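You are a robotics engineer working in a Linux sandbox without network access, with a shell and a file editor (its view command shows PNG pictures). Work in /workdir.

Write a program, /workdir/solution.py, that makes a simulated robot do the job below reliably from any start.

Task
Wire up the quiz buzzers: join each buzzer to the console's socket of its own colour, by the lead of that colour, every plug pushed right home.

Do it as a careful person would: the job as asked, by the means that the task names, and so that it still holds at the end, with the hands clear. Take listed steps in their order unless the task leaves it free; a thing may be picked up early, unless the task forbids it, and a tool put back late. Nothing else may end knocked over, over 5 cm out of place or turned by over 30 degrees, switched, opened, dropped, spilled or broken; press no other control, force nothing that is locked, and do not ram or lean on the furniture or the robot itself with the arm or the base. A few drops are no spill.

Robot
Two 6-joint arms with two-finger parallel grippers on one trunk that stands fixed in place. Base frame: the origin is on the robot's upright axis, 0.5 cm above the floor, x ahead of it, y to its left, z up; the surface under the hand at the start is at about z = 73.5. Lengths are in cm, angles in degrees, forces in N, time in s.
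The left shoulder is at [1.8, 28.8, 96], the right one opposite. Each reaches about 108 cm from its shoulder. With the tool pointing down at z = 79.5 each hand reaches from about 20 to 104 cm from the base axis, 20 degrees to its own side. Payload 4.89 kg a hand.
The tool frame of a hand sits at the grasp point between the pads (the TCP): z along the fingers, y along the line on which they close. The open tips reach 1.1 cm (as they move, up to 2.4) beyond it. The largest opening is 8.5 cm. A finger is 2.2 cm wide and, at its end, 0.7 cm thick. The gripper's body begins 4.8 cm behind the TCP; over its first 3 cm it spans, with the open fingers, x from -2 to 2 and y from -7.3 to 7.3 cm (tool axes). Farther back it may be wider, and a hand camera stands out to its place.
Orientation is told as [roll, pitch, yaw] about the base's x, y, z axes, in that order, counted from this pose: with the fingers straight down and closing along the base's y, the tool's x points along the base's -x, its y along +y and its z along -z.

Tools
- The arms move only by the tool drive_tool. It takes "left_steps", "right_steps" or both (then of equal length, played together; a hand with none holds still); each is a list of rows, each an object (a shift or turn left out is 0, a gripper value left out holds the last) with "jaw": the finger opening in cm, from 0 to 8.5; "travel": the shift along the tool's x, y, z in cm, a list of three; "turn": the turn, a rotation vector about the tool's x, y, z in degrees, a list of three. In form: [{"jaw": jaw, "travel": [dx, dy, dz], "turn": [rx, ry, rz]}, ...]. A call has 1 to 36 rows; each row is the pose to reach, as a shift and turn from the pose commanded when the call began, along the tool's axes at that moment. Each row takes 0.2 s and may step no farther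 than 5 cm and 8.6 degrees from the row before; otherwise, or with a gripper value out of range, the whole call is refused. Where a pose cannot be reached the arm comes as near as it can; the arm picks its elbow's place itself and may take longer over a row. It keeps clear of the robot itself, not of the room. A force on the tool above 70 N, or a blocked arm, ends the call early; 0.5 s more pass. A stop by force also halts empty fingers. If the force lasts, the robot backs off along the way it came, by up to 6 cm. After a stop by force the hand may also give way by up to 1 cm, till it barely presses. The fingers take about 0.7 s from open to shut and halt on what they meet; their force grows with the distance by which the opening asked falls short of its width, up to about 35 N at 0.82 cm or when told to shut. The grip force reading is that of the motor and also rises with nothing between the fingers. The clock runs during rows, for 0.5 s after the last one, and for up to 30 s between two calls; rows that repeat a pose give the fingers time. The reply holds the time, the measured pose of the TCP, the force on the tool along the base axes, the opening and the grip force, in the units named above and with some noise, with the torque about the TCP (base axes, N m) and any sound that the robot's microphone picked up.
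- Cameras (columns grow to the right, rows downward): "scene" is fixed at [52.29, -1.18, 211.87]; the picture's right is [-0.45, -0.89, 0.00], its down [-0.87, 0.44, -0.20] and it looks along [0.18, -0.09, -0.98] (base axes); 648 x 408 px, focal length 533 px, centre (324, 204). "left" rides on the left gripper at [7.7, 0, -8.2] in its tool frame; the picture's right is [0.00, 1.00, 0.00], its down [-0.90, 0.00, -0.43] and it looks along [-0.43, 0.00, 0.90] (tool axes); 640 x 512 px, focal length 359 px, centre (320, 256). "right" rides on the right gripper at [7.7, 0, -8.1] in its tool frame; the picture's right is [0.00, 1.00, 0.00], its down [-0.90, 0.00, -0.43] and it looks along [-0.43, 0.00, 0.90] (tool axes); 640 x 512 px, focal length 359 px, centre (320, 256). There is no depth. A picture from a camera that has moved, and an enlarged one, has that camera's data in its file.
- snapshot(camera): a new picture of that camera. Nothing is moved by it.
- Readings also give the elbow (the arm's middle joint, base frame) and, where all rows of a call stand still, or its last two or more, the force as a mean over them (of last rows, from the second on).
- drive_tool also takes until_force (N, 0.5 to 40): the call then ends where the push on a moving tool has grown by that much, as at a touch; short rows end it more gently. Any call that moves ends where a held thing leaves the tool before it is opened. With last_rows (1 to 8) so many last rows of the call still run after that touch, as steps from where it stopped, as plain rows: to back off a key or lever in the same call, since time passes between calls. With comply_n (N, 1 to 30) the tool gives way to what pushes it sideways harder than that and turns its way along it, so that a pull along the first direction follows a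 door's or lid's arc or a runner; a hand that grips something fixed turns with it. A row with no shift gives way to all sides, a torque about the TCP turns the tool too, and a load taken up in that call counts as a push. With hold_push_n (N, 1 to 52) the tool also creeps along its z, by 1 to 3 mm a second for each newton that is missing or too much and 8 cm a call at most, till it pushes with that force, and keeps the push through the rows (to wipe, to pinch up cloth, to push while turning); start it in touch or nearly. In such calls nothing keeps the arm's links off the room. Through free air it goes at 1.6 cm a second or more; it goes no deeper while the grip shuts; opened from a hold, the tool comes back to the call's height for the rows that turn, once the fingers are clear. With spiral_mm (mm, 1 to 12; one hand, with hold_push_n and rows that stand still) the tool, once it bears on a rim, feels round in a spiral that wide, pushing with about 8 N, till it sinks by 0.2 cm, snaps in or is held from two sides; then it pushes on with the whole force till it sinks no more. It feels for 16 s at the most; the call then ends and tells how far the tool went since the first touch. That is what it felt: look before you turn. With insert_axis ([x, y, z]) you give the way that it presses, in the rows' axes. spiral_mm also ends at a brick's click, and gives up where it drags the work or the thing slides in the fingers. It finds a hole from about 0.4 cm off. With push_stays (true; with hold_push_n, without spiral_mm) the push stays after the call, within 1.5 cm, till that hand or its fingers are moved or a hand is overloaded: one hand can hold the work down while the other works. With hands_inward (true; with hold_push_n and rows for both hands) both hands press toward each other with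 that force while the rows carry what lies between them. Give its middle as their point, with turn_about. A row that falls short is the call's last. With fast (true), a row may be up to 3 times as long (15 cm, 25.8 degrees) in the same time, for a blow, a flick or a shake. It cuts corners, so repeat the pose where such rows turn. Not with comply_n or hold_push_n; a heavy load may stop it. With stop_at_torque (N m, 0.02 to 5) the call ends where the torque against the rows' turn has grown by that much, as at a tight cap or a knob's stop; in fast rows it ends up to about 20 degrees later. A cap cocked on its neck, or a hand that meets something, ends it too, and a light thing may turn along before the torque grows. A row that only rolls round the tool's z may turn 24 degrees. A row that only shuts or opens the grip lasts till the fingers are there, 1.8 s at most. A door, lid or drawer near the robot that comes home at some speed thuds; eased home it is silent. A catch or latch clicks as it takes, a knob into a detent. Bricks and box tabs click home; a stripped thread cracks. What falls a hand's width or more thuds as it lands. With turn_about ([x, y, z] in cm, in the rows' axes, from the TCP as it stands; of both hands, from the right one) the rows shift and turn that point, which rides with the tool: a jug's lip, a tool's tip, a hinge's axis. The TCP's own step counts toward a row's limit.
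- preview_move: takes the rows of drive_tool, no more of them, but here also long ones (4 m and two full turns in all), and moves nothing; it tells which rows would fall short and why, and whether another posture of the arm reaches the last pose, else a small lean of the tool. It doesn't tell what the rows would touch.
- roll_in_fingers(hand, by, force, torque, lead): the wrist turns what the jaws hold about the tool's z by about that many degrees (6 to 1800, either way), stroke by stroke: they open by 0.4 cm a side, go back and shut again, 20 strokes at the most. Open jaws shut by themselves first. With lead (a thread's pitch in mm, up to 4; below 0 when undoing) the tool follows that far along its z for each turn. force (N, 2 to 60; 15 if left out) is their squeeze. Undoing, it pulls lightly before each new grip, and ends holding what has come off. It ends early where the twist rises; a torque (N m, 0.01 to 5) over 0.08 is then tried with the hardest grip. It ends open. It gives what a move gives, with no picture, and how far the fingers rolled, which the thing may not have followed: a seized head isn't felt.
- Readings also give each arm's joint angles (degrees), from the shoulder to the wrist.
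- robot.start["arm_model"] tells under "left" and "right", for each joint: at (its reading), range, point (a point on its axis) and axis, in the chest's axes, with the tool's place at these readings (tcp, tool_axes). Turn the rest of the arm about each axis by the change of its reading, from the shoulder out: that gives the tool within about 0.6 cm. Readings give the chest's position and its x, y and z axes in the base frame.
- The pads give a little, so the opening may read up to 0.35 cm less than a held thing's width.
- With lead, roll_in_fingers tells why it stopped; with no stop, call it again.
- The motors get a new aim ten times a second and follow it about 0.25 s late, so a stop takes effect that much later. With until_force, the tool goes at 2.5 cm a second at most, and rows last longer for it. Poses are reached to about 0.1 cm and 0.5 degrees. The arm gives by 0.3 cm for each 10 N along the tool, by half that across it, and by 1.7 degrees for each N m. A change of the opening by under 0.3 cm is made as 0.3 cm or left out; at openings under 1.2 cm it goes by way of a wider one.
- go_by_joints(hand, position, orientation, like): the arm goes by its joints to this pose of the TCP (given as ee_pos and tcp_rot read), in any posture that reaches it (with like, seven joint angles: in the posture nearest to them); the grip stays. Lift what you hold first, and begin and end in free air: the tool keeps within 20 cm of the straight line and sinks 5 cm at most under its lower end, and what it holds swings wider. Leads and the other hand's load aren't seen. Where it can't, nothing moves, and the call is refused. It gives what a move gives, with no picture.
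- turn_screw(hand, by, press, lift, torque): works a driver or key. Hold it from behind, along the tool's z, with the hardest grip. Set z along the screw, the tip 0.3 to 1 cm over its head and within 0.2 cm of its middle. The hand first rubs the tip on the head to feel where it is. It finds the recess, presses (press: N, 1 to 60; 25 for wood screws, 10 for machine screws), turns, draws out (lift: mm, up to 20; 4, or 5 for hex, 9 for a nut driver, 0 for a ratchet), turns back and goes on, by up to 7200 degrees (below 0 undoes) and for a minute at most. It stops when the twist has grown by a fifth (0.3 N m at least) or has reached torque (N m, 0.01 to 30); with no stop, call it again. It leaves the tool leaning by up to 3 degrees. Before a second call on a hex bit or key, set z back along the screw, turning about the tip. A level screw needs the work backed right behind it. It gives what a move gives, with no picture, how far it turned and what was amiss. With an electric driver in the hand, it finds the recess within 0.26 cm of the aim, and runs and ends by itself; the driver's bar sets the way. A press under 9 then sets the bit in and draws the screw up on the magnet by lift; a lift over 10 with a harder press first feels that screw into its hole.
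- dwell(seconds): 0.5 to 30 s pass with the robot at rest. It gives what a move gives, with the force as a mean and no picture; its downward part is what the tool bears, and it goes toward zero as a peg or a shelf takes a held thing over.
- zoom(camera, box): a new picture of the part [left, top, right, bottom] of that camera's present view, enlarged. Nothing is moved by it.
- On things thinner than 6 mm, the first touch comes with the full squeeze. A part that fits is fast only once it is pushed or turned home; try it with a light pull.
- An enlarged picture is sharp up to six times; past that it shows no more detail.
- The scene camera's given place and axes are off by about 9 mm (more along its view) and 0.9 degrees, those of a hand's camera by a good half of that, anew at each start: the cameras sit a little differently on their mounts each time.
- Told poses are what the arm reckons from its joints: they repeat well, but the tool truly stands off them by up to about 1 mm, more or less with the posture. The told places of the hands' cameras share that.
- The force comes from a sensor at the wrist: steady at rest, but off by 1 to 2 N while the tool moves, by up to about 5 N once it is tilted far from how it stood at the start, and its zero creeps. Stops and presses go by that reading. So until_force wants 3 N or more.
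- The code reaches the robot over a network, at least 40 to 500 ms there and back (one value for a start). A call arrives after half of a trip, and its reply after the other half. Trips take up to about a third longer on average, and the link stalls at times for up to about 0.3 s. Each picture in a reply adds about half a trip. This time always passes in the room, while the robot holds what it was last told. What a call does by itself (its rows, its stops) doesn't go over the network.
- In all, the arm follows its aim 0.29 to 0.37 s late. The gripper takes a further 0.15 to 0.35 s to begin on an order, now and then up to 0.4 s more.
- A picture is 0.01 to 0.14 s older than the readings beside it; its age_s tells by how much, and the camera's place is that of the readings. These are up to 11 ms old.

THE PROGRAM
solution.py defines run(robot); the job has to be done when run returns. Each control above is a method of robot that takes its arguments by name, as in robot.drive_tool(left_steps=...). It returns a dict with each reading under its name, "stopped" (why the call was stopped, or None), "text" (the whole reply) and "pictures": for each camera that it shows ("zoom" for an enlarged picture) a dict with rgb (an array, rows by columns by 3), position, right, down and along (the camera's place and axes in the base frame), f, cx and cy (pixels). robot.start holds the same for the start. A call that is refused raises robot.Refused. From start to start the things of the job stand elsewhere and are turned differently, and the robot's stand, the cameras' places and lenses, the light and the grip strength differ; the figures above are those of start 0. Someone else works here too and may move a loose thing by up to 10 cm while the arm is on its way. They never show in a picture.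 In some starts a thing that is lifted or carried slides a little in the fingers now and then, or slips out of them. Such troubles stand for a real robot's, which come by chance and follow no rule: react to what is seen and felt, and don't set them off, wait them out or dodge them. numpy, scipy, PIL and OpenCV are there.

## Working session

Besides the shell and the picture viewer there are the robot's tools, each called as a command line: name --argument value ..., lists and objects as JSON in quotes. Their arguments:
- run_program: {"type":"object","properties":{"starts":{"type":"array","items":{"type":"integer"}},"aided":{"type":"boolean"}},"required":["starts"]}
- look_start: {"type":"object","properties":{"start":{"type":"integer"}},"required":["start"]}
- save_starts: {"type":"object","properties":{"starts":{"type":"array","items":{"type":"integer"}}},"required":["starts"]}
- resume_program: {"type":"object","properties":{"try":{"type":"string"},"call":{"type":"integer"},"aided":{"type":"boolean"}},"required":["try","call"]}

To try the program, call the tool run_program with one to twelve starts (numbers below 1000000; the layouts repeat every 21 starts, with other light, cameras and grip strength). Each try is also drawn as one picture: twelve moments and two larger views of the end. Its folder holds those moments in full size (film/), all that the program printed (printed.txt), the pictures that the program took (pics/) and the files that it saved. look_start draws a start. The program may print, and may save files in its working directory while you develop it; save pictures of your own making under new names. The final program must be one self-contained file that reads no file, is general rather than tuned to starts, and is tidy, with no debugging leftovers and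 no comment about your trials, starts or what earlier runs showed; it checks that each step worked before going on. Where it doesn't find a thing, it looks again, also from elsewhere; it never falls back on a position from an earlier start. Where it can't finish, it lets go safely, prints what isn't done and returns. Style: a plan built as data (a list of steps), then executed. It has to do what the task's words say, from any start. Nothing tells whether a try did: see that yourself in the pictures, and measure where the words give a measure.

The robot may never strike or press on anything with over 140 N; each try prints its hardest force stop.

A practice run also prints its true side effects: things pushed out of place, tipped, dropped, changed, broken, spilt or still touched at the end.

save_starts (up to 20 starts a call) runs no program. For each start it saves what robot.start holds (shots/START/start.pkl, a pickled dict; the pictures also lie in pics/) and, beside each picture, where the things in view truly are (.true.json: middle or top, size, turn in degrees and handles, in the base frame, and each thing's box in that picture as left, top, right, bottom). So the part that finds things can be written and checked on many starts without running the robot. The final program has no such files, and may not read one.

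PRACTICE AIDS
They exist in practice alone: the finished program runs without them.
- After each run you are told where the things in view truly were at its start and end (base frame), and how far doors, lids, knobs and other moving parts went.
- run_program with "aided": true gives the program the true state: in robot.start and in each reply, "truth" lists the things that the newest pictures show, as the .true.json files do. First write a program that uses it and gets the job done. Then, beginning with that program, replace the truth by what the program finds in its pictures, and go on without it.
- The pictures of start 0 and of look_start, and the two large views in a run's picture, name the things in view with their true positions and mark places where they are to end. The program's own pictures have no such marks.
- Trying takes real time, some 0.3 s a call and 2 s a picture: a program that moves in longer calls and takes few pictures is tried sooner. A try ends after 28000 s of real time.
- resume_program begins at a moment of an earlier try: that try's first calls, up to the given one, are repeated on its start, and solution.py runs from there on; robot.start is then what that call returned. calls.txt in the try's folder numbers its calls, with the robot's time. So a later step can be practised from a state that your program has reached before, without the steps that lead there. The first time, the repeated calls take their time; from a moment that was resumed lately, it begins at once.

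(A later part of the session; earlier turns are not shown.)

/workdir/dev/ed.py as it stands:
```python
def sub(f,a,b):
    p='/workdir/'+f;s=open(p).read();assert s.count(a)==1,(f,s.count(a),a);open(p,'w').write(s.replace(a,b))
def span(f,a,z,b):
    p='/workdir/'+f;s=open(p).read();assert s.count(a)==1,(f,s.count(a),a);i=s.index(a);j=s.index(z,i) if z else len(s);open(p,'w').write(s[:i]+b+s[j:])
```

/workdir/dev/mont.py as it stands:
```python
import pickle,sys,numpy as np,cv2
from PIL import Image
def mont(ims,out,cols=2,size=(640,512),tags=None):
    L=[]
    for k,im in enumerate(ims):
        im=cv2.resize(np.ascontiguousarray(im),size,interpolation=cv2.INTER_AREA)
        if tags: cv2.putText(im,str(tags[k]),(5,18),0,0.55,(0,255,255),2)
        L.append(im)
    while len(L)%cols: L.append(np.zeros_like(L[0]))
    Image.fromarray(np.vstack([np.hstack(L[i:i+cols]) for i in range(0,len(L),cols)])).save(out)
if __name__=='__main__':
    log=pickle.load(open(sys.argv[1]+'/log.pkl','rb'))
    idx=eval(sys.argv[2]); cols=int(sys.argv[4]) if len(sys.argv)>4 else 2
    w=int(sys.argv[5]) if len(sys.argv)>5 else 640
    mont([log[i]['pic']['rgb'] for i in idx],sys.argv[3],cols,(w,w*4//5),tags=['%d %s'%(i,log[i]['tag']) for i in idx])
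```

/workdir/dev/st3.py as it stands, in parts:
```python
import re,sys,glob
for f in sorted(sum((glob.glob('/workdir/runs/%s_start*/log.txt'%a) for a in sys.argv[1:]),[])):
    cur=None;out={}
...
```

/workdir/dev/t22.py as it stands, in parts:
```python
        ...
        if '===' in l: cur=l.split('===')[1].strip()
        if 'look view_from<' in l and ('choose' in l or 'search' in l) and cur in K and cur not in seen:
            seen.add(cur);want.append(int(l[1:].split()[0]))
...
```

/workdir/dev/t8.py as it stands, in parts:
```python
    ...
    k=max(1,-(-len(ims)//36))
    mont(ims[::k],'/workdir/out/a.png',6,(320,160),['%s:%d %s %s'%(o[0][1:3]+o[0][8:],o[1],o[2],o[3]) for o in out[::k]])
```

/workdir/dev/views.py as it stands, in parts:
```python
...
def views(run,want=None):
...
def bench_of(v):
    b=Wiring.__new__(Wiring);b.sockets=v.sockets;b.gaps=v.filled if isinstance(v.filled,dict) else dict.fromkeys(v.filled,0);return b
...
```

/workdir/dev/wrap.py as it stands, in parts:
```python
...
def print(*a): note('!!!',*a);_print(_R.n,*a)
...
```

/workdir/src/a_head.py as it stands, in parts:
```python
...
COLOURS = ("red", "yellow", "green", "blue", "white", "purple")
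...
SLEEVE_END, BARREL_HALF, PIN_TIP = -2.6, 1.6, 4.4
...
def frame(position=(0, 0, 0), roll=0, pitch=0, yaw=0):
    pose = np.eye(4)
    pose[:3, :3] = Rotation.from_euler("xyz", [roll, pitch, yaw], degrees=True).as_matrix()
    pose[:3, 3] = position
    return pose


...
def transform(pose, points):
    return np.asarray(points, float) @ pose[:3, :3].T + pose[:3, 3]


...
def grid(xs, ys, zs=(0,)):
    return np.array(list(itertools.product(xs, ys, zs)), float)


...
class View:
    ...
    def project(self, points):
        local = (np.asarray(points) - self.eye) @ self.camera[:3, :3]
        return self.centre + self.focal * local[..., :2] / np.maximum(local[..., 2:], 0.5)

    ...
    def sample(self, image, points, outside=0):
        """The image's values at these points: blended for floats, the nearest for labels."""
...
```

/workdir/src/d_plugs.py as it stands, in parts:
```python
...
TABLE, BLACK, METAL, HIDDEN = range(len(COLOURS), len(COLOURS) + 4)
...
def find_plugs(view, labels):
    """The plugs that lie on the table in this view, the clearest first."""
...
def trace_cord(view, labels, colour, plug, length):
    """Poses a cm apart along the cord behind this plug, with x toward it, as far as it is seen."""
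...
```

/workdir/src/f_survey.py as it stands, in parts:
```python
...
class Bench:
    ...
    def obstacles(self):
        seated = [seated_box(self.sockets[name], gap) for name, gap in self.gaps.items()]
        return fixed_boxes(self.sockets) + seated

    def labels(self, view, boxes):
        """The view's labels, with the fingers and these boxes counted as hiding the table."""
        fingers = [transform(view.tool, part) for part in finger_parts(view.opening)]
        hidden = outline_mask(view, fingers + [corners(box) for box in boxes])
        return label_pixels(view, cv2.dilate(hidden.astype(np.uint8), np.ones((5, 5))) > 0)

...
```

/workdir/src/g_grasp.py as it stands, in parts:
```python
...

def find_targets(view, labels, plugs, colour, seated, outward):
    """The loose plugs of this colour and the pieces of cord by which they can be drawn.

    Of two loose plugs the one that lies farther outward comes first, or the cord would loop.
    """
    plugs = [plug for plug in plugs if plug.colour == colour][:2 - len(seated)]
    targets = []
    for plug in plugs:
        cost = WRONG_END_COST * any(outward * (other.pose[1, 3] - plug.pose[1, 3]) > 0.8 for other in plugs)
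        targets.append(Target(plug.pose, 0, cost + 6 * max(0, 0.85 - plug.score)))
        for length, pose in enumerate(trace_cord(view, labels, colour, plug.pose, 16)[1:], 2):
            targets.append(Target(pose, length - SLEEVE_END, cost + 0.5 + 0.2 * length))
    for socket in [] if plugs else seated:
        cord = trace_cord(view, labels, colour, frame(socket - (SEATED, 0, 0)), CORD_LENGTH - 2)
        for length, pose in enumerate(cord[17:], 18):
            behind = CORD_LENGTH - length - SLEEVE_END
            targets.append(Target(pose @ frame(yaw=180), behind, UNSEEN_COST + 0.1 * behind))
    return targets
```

run_program --starts '[215,152,214,147,167,121]' --aided true

```text
start 215: the program ran to its end; ended at 674 s after 222 calls; force stops 0; side effects: none; picture: runs/018_start215/film.png
truly, at the start (base frame, cm): red lead middle [65.7, 6.6, 73.8]; red jack plug middle [77.6, 9.6, 74.2], turned -84.0 degrees; red jack plug middle [78.0, 6.0, 74.2], turned -84.0 degrees; yellow lead middle [68.1, 1.1, 73.9]; yellow jack plug middle [81.0, 2.1, 74.2], turned -92.0 degrees; yellow jack plug middle [79.5, -1.6, 74.2], turned -89.0 degrees; green lead middle [82.4, 16.7, 73.8]; green jack plug middle [93.3, 23.0, 74.2], turned -78.0 degrees; green jack plug middle [94.0, 19.5, 74.2], turned -78.0 degrees; blue lead middle [76.0, -19.0, 73.9]; blue jack plug middle [88.3, -20.7, 74.2], turned -104.0 degrees; blue jack plug middle [87.3, -23.9, 74.2], turned -108.0 degrees; white lead middle [65.9, -5.4, 73.8]; white jack plug middle [77.9, -4.7, 74.2], turned -96.0 degrees; white jack plug middle [78.2, -8.6, 74.2], turned -99.0 degrees; purple lead middle [71.3, -15.0, 73.9]
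truly, at the end (base frame, cm): red lead middle [65.7, 6.6, 73.8]; red jack plug middle [77.6, 9.6, 74.2], turned -84.0 degrees; red jack plug middle [78.0, 6.0, 74.2], turned -84.0 degrees; yellow lead middle [68.1, 1.1, 73.9]; yellow jack plug middle [81.0, 2.1, 74.2], turned -92.0 degrees; yellow jack plug middle [79.5, -1.6, 74.2], turned -89.0 degrees; green lead middle [82.4, 16.7, 73.8]; green jack plug middle [93.3, 23.0, 74.2], turned -78.0 degrees; green jack plug middle [94.0, 19.5, 74.2], turned -78.0 degrees; blue lead middle [76.6, -19.1, 77.2]; blue jack plug middle [88.9, -5.4, 76.7], turned 91.0 degrees; blue jack plug middle [79.3, -28.8, 76.7], turned -89.0 degrees; white lead middle [75.9, -21.0, 77.0]; white jack plug middle [89.0, -10.2, 76.7], turned -89.0 degrees; white jack plug middle [79.4, -35.5, 76.7], turned -90.0 degrees; purple lead middle [76.1, -27.2, 77.0]
222 Not home: red buzzer plug, red console plug, yellow buzzer plug, yellow console plug, green buzzer plug, green console plug

start 152: the program ran to its end; ended at 610 s after 224 calls; force stops 0; side effects: none; picture: runs/018_start152/film.png
truly, at the start (base frame, cm): red lead middle [65.7, 6.6, 73.9]; red jack plug middle [77.6, 9.6, 74.3], turned -84.0 degrees; red jack plug middle [78.0, 6.0, 74.3], turned -84.0 degrees; yellow lead middle [68.1, 1.1, 74.0]; yellow jack plug middle [81.0, 2.1, 74.3], turned -92.0 degrees; yellow jack plug middle [79.5, -1.5, 74.3], turned -89.0 degrees; green lead middle [82.4, 16.8, 73.9]; green jack plug middle [93.3, 23.0, 74.3], turned -78.0 degrees; green jack plug middle [94.0, 19.5, 74.3], turned -78.0 degrees; blue lead middle [76.0, -18.9, 74.0]; blue jack plug middle [88.3, -20.6, 74.3], turned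 -104.0 degrees; blue jack plug middle [87.3, -23.9, 74.3], turned -108.0 degrees; white lead middle [65.9, -5.4, 73.9]; white jack plug middle [77.9, -4.7, 74.3], turned -96.0 degrees; white jack plug middle [78.2, -8.5, 74.3], turned -99.0 degrees; purple lead middle [71.3, -15.0, 74.0]
truly, at the end (base frame, cm): red lead middle [65.7, 6.6, 73.9]; red jack plug middle [77.6, 9.6, 74.3], turned -84.0 degrees; red jack plug middle [78.0, 6.0, 74.3], turned -84.0 degrees; yellow lead middle [68.1, 1.1, 74.0]; yellow jack plug middle [81.0, 2.1, 74.3], turned -92.0 degrees; yellow jack plug middle [79.5, -1.5, 74.3], turned -89.0 degrees; green lead middle [82.4, 16.8, 73.9]; green jack plug middle [93.3, 23.0, 74.3], turned -78.0 degrees; green jack plug middle [94.0, 19.5, 74.3], turned -78.0 degrees; blue lead middle [74.5, -15.7, 75.2]; blue jack plug middle [88.9, -5.4, 76.8], turned -89.0 degrees; blue jack plug middle [79.3, -28.7, 76.8], turned -89.0 degrees; white lead middle [75.0, -21.6, 75.8]; white jack plug middle [89.0, -10.2, 76.8], turned -89.0 degrees; white jack plug middle [79.4, -35.5, 76.8], turned -89.0 degrees; purple lead middle [75.8, -27.5, 76.1]
106 connect buzzer purple - the plug does not come to lie in the open
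224 Not home: red buzzer plug, red console plug, yellow buzzer plug, yellow console plug, green buzzer plug, green console plug

start 214: the program ran to its end; ended at 491 s after 177 calls; force stops 0; side effects: none; picture: runs/018_start214/film.png
truly, at the start (base frame, cm): red lead middle [67.1, -14.6, 74.3]; red jack plug middle [79.5, -14.7, 74.7], turned -99.0 degrees; red jack plug middle [78.9, -18.3, 74.7], turned -99.0 degrees; yellow lead middle [66.5, -20.8, 74.3]; yellow jack plug middle [78.8, -22.1, 74.7], turned -105.0 degrees; yellow jack plug middle [77.9, -25.6, 74.7], turned -105.0 degrees; green lead middle [71.0, -6.9, 74.3]; green jack plug middle [83.3, -8.5, 74.7], turned -106.0 degrees; green jack plug middle [82.3, -11.9, 74.7], turned -106.0 degrees; blue lead middle [73.2, -48.9, 77.9]; blue jack plug middle [84.2, -49.9, 74.7], turned -106.0 degrees; blue jack plug middle [83.2, -53.4, 74.7], turned -106.0 degrees; white lead middle [64.3, -27.2, 74.3]; white jack plug middle [76.6, -29.0, 74.7], turned -107.0 degrees; white jack plug middle [75.6, -32.4, 74.7], turned -107.0 degrees; purple lead middle [59.4, -36.8, 74.3]
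truly, at the end (base frame, cm): red lead middle [67.1, -14.6, 74.3]; red jack plug middle [79.5, -14.7, 74.7], turned -99.0 degrees; red jack plug middle [78.9, -18.3, 74.7], turned -99.0 degrees; yellow lead middle [66.5, -20.8, 74.3]; yellow jack plug middle [78.8, -22.1, 74.7], turned -105.0 degrees; yellow jack plug middle [77.9, -25.6, 74.7], turned -105.0 degrees; green lead middle [71.0, -6.9, 74.3]; green jack plug middle [83.3, -8.5, 74.7], turned -106.0 degrees; green jack plug middle [82.3, -11.9, 74.7], turned -106.0 degrees; blue lead middle [66.6, -37.6, 76.3]; blue jack plug middle [83.6, -31.4, 77.1], turned -105.0 degrees; blue jack plug middle [68.0, -51.3, 77.1], turned -105.0 degrees; white lead middle [65.9, -43.3, 76.5]; white jack plug middle [82.4, -36.1, 77.1], turned -105.0 degrees; white jack plug middle [66.3, -57.9, 77.1], turned -105.0 degrees; purple lead middle [65.1, -49.2, 76.7]
61 set_aside console blue - the plug still lies in the way
177 Not home: red buzzer plug, red console plug, yellow buzzer plug, yellow console plug, green buzzer plug, green console plug

start 147: the program ran to its end; ended at 468 s after 173 calls; force stops 0; side effects: none; picture: runs/018_start147/film.png
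truly, at the start (base frame, cm): red lead middle [69.7, -0.8, 74.6]; red jack plug middle [82.1, -0.7, 75.0], turned -98.0 degrees; red jack plug middle [81.6, -4.3, 75.0], turned -98.0 degrees; yellow lead middle [69.8, -7.4, 74.6]; yellow jack plug middle [82.1, -8.9, 75.0], turned -105.0 degrees; yellow jack plug middle [81.1, -12.3, 75.0], turned -105.0 degrees; green lead middle [73.3, 6.3, 74.6]; green jack plug middle [85.7, 5.5, 75.0], turned -102.0 degrees; green jack plug middle [85.0, 2.0, 75.0], turned -102.0 degrees; blue lead middle [74.7, -30.0, 74.7]; blue jack plug middle [86.8, -33.1, 75.0], turned -120.0 degrees; blue jack plug middle [85.0, -36.2, 75.0], turned -120.0 degrees; white lead middle [70.3, -15.0, 74.6]; white jack plug middle [82.7, -16.1, 75.0], turned -103.0 degrees; white jack plug middle [81.8, -19.6, 75.0], turned -103.0 degrees; purple lead middle [64.7, -27.1, 74.6]
truly, at the end (base frame, cm): red lead middle [69.7, -0.8, 74.6]; red jack plug middle [82.1, -0.7, 75.0], turned -98.0 degrees; red jack plug middle [81.6, -4.3, 75.0], turned -98.0 degrees; yellow lead middle [69.8, -7.4, 74.6]; yellow jack plug middle [82.1, -8.9, 75.0], turned -105.0 degrees; yellow jack plug middle [81.1, -12.3, 75.0], turned -105.0 degrees; green lead middle [73.3, 6.3, 74.6]; green jack plug middle [85.7, 5.5, 75.0], turned -102.0 degrees; green jack plug middle [85.0, 2.0, 75.0], turned -102.0 degrees; blue lead middle [71.4, -24.8, 75.8]; blue jack plug middle [87.9, -17.6, 77.5], turned -102.0 degrees; blue jack plug middle [73.3, -38.2, 77.5], turned -102.0 degrees; white lead middle [70.7, -30.3, 76.4]; white jack plug middle [86.9, -22.3, 77.5], turned -102.0 degrees; white jack plug middle [71.8, -44.9, 77.5], turned -102.0 degrees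; purple lead middle [70.1, -36.2, 76.9]
173 Not home: red buzzer plug, red console plug, yellow buzzer plug, yellow console plug, green buzzer plug, green console plug

start 167: the program ran to its end; ended at 590 s after 195 calls; force stops 0; side effects: none; picture: runs/018_start167/film.png
truly, at the start (base frame, cm): red lead middle [67.5, 9.6, 75.0]; red jack plug middle [79.8, 10.6, 75.4], turned -94.0 degrees; red jack plug middle [79.6, 7.0, 75.4], turned -94.0 degrees; yellow lead middle [65.7, 1.4, 75.0]; yellow jack plug middle [78.0, 2.9, 75.4], turned -92.0 degrees; yellow jack plug middle [77.9, -0.7, 75.4], turned -92.0 degrees; green lead middle [67.2, 15.4, 75.0]; green jack plug middle [79.4, 17.8, 75.4], turned -87.0 degrees; green jack plug middle [79.6, 14.2, 75.4], turned -87.0 degrees; blue lead middle [69.0, -20.7, 75.0]; blue jack plug middle [81.1, -18.2, 75.4], turned -87.0 degrees; blue jack plug middle [81.3, -21.8, 75.4], turned -87.0 degrees; white lead middle [68.7, -5.5, 75.0]; white jack plug middle [81.0, -3.8, 75.4], turned -90.0 degrees; white jack plug middle [81.0, -7.3, 75.4], turned -90.0 degrees; purple lead middle [82.8, -21.3, 75.5]
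truly, at the end (base frame, cm): red lead middle [67.5, 9.6, 75.0]; red jack plug middle [79.8, 10.6, 75.4], turned -94.0 degrees; red jack plug middle [79.6, 7.0, 75.4], turned -94.0 degrees; yellow lead middle [65.7, 1.4, 75.0]; yellow jack plug middle [78.0, 2.9, 75.4], turned -92.0 degrees; yellow jack plug middle [77.9, -0.7, 75.4], turned -92.0 degrees; green lead middle [67.2, 15.4, 75.0]; green jack plug middle [79.4, 17.8, 75.4], turned -87.0 degrees; green jack plug middle [79.6, 14.2, 75.4], turned -87.0 degrees; blue lead middle [75.2, -17.0, 77.4]; blue jack plug middle [88.0, -4.4, 77.9], turned -90.0 degrees; blue jack plug middle [77.8, -27.5, 77.9], turned -90.0 degrees; white lead middle [76.3, -19.7, 77.4]; white jack plug middle [87.9, -9.2, 77.9], turned -90.0 degrees; white jack plug middle [77.8, -34.3, 77.9], turned -91.0 degrees; purple lead middle [74.5, -25.5, 77.7]
195 Not home: red buzzer plug, red console plug, yellow buzzer plug, yellow console plug, green buzzer plug, green console plug

start 121: the program ran to its end; ended at 532 s after 201 calls; force stops 0; side effects: none; picture: runs/018_start121/film.png
truly, at the start (base frame, cm): red lead middle [72.1, -5.0, 74.7]; red jack plug middle [84.4, -4.2, 75.1], turned -95.0 degrees; red jack plug middle [84.1, -7.8, 75.1], turned -95.0 degrees; yellow lead middle [69.5, -11.3, 74.7]; yellow jack plug middle [81.8, -11.4, 75.1], turned -99.0 degrees; yellow jack plug middle [81.3, -14.9, 75.1], turned -99.0 degrees; green lead middle [72.0, 1.9, 74.7]; green jack plug middle [84.3, 2.4, 75.1], turned -96.0 degrees; green jack plug middle [84.0, -1.1, 75.1], turned -96.0 degrees; blue lead middle [78.6, -34.0, 74.7]; blue jack plug middle [90.5, -38.0, 75.1],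 turned -131.0 degrees; blue jack plug middle [88.1, -40.7, 75.1], turned -131.0 degrees; white lead middle [69.9, -20.9, 74.7]; white jack plug middle [82.1, -18.7, 75.1], turned -89.0 degrees; white jack plug middle [82.2, -22.3, 75.1], turned -89.0 degrees; purple lead middle [66.9, -31.0, 74.7]
truly, at the end (base frame, cm): red lead middle [72.1, -5.0, 74.7]; red jack plug middle [84.4, -4.2, 75.1], turned -95.0 degrees; red jack plug middle [84.1, -7.8, 75.1], turned -95.0 degrees; yellow lead middle [69.5, -11.3, 74.7]; yellow jack plug middle [81.8, -11.4, 75.1], turned -99.0 degrees; yellow jack plug middle [81.3, -14.9, 75.1], turned -99.0 degrees; green lead middle [72.0, 1.9, 74.7]; green jack plug middle [84.3, 2.4, 75.1], turned -96.0 degrees; green jack plug middle [84.0, -1.1, 75.1], turned -96.0 degrees; blue lead middle [73.6, -29.4, 75.9]; blue jack plug middle [89.1, -20.3, 77.5], turned -96.0 degrees; blue jack plug middle [76.9, -42.4, 77.5], turned -96.0 degrees; white lead middle [73.4, -34.9, 76.4]; white jack plug middle [88.6, -25.1, 77.5], turned -96.0 degrees; white jack plug middle [76.2, -49.2, 77.5], turned -96.0 degrees; purple lead middle [73.5, -40.8, 76.8]
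77 set_aside console blue - the plug still lies in the way
123 connect console purple - something is in the way of the fingers
201 Not home: red buzzer plug, red console plug, yellow buzzer plug, yellow console plug, green buzzer plug, green console plug
```

```bash
cd /workdir/dev && cat > seq.py <<'E'
from views import *
# seq.py run:lo-hi ... : overviews, without repeats of the same scene
ims=[];tags=[]
for a in sys.argv[1:]:
    r,_,rg=a.partition(':');lo,hi=map(int,(rg or '0-9999').split('-'));last=None
    for n,v in views(r,lambda d:lo<=d['n']<=hi and any(k in d['tag'] for k in('choose','search','look_out')) and d['camera'][2,3]>35).items():
        if last is None or n-last>3: ims.append(v.rgb[:340,40:600]);tags.append('%s:%d'%(r[9:],n))
        last=n
print(len(ims))
mont(ims[:60],'/workdir/out/a.png',6,(320,194),tags)
E
python3 seq.py 018_start{215,152,167,121}:30-999
```

```text
40
```

View /workdir/out/a.png

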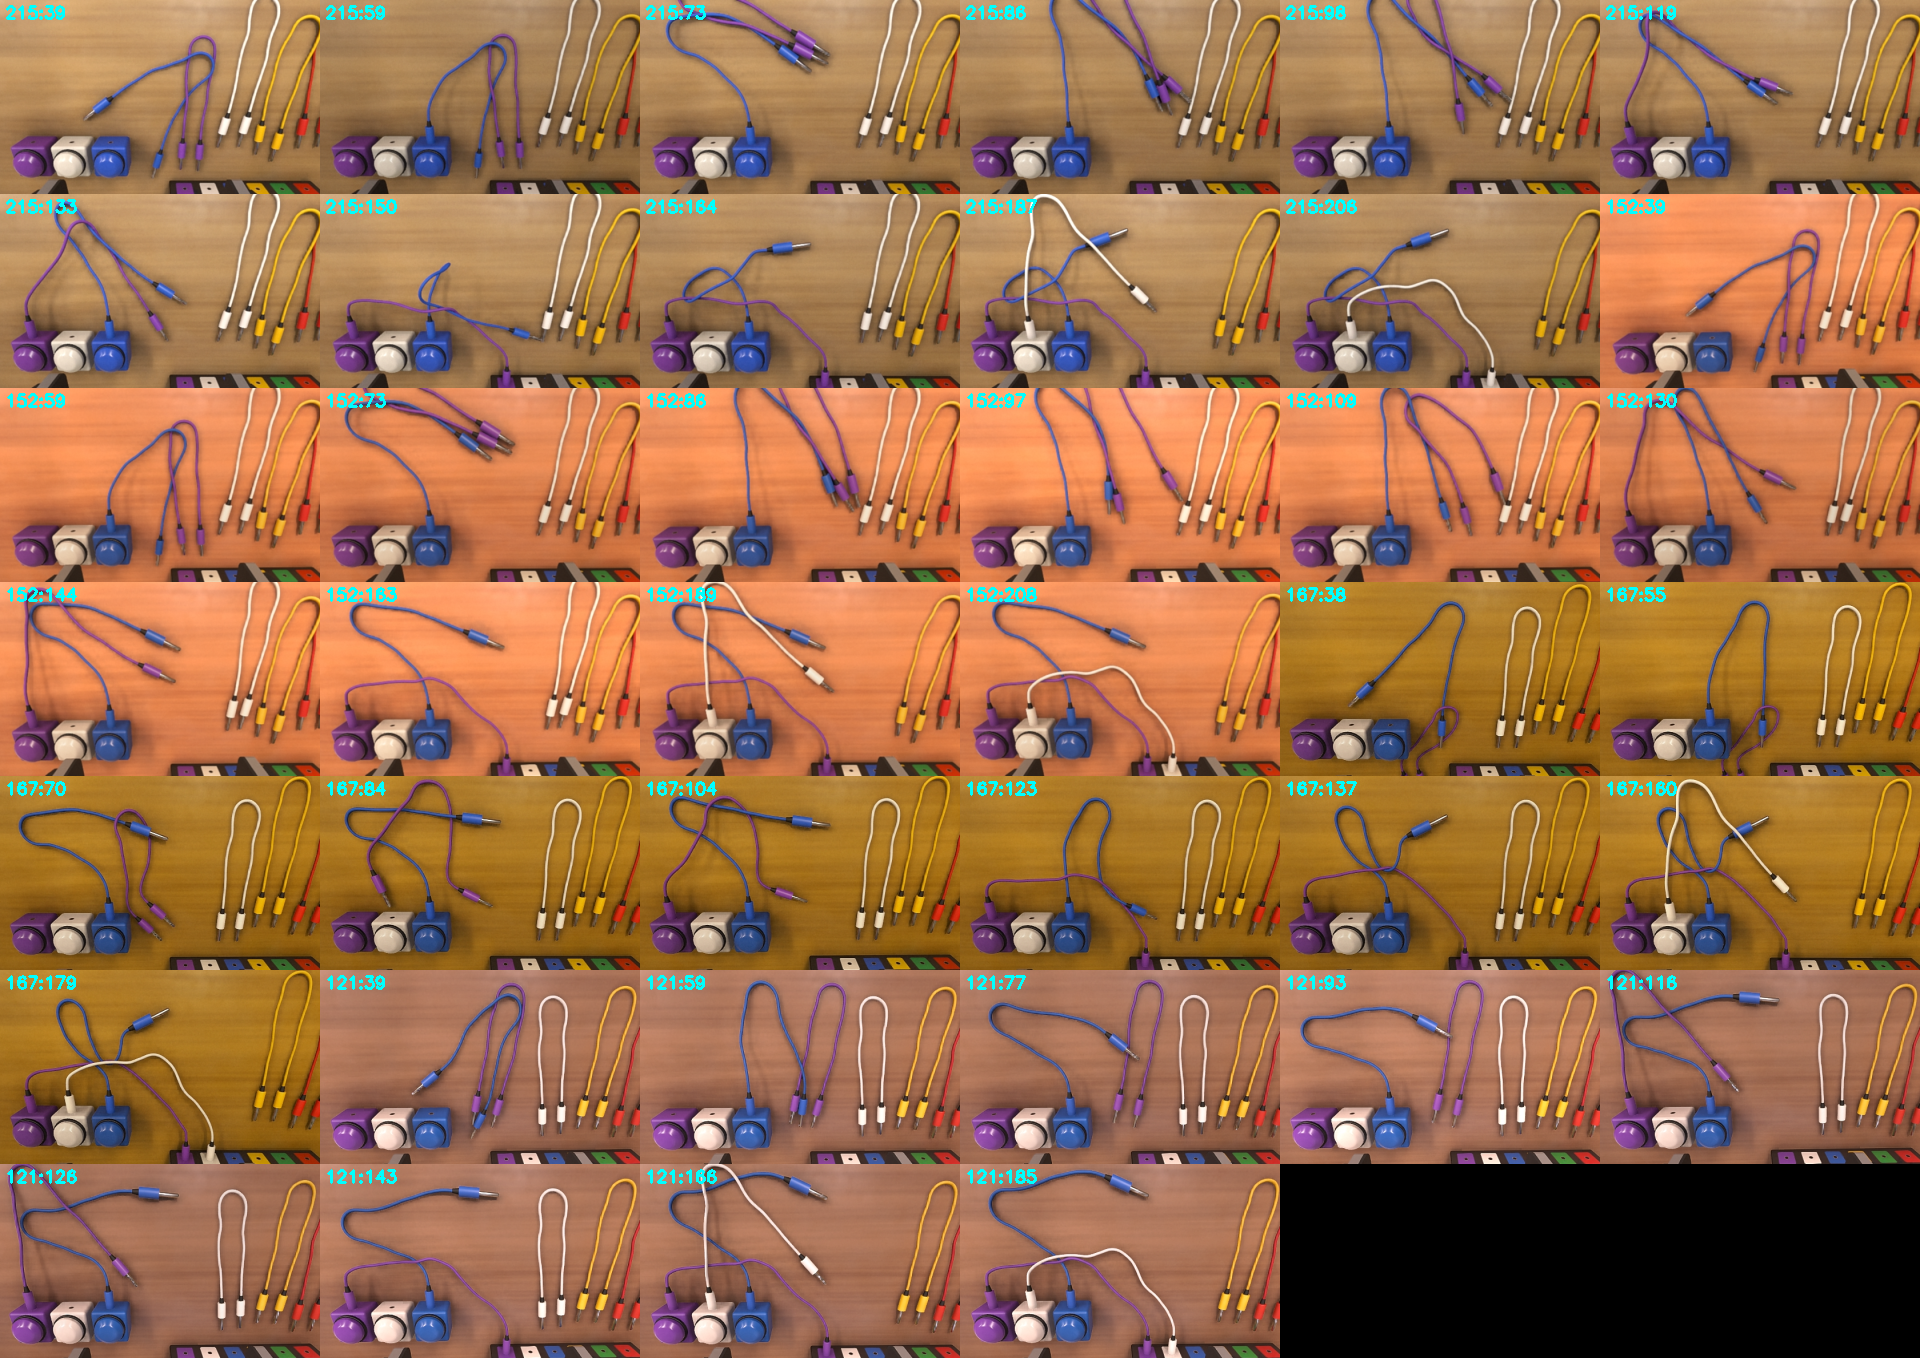

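```bash
cd /workdir/dev && python3 - <<'E'
from ed import *
sub('src/g_grasp.py','def find_targets(','''def pinned_down(view, labels, plug):
    """Whether another lead lies over the cord behind this plug."""
    cord = trace_cord(view, labels, plug.colour, plug.pose, 14)
    sections = [transform(pose, grid((along,), (-0.15, 0, 0.15)))
                for pose in [plug.pose @ frame((SLEEVE_END, 0, 0))] + cord for along in np.arange(-0.5, 0.5, 0.1)]
    seen = view.sample(labels, np.array(sections), HIDDEN)
    return np.any((seen != COLOURS.index(plug.colour)).all(axis=1) & (seen[:, 1] < TABLE))


def find_targets(''')
E
cat > t23.py <<'E'
from views import *
import multiprocessing as mp
def one(f):
    run=f.split('/')[3];want={};cur=None;last=-9;out=[]
    for l in open(f):
        if '===' in l: cur=l.split('===')[1].strip()
        if 'look view_from<' in l and any(k in l for k in('choose','search','look_out')) and cur:
            n=int(l[1:].split()[0])
            if n-last>5 and ('aside' in cur or 'purple' in cur or 'red' in cur): want[n]='green' if 'green' in cur or 'red' in cur else 'blue'
            last=n
    for n,v in views(run,lambda d:d['n'] in want).items():
        b=bench_of(v);L=b.labels(v,b.obstacles())
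        for p in find_plugs(v,L):
            if p.colour==want[n] and transform(p.pose,(PIN_TIP,0,0))[0]>-19:
                r=pinned_down(v,L,p);c=trace_cord(v,L,p.colour,p.pose,14)
                near=v.sample(L,np.array([transform(q,grid((0,),np.linspace(-.9,.9,9))) for q in c+[p.pose]]),HIDDEN)
                if r or ((near<TABLE)&(near!=COLOURS.index(p.colour))).sum()>1:
                    x,y=np.clip(v.project(transform(p.pose,(-7,0,0))).astype(int)-110,0,(420,292))
                    out.append((r,v.rgb[y:y+220,x:x+220],'%s:%d %s %s'%(run[1:3]+run[8:],n,p.colour[0],'PIN' if r else '')))
                else: out.append(None)
                break
    return out
R=sum(mp.Pool(2).map(one,sorted(sum((glob.glob('/workdir/runs/%s_start*/log.txt'%a) for a in sys.argv[1:]),[]))),[])
print(len(R));R=sorted(filter(None,R),key=lambda r:not r[0]);print(len(R))
mont([r[1] for r in R],'/workdir/out/a.png',8,(240,240),[r[2] for r in R])
E
python3 t23.py 012 015 018
```

```text
81
35
```

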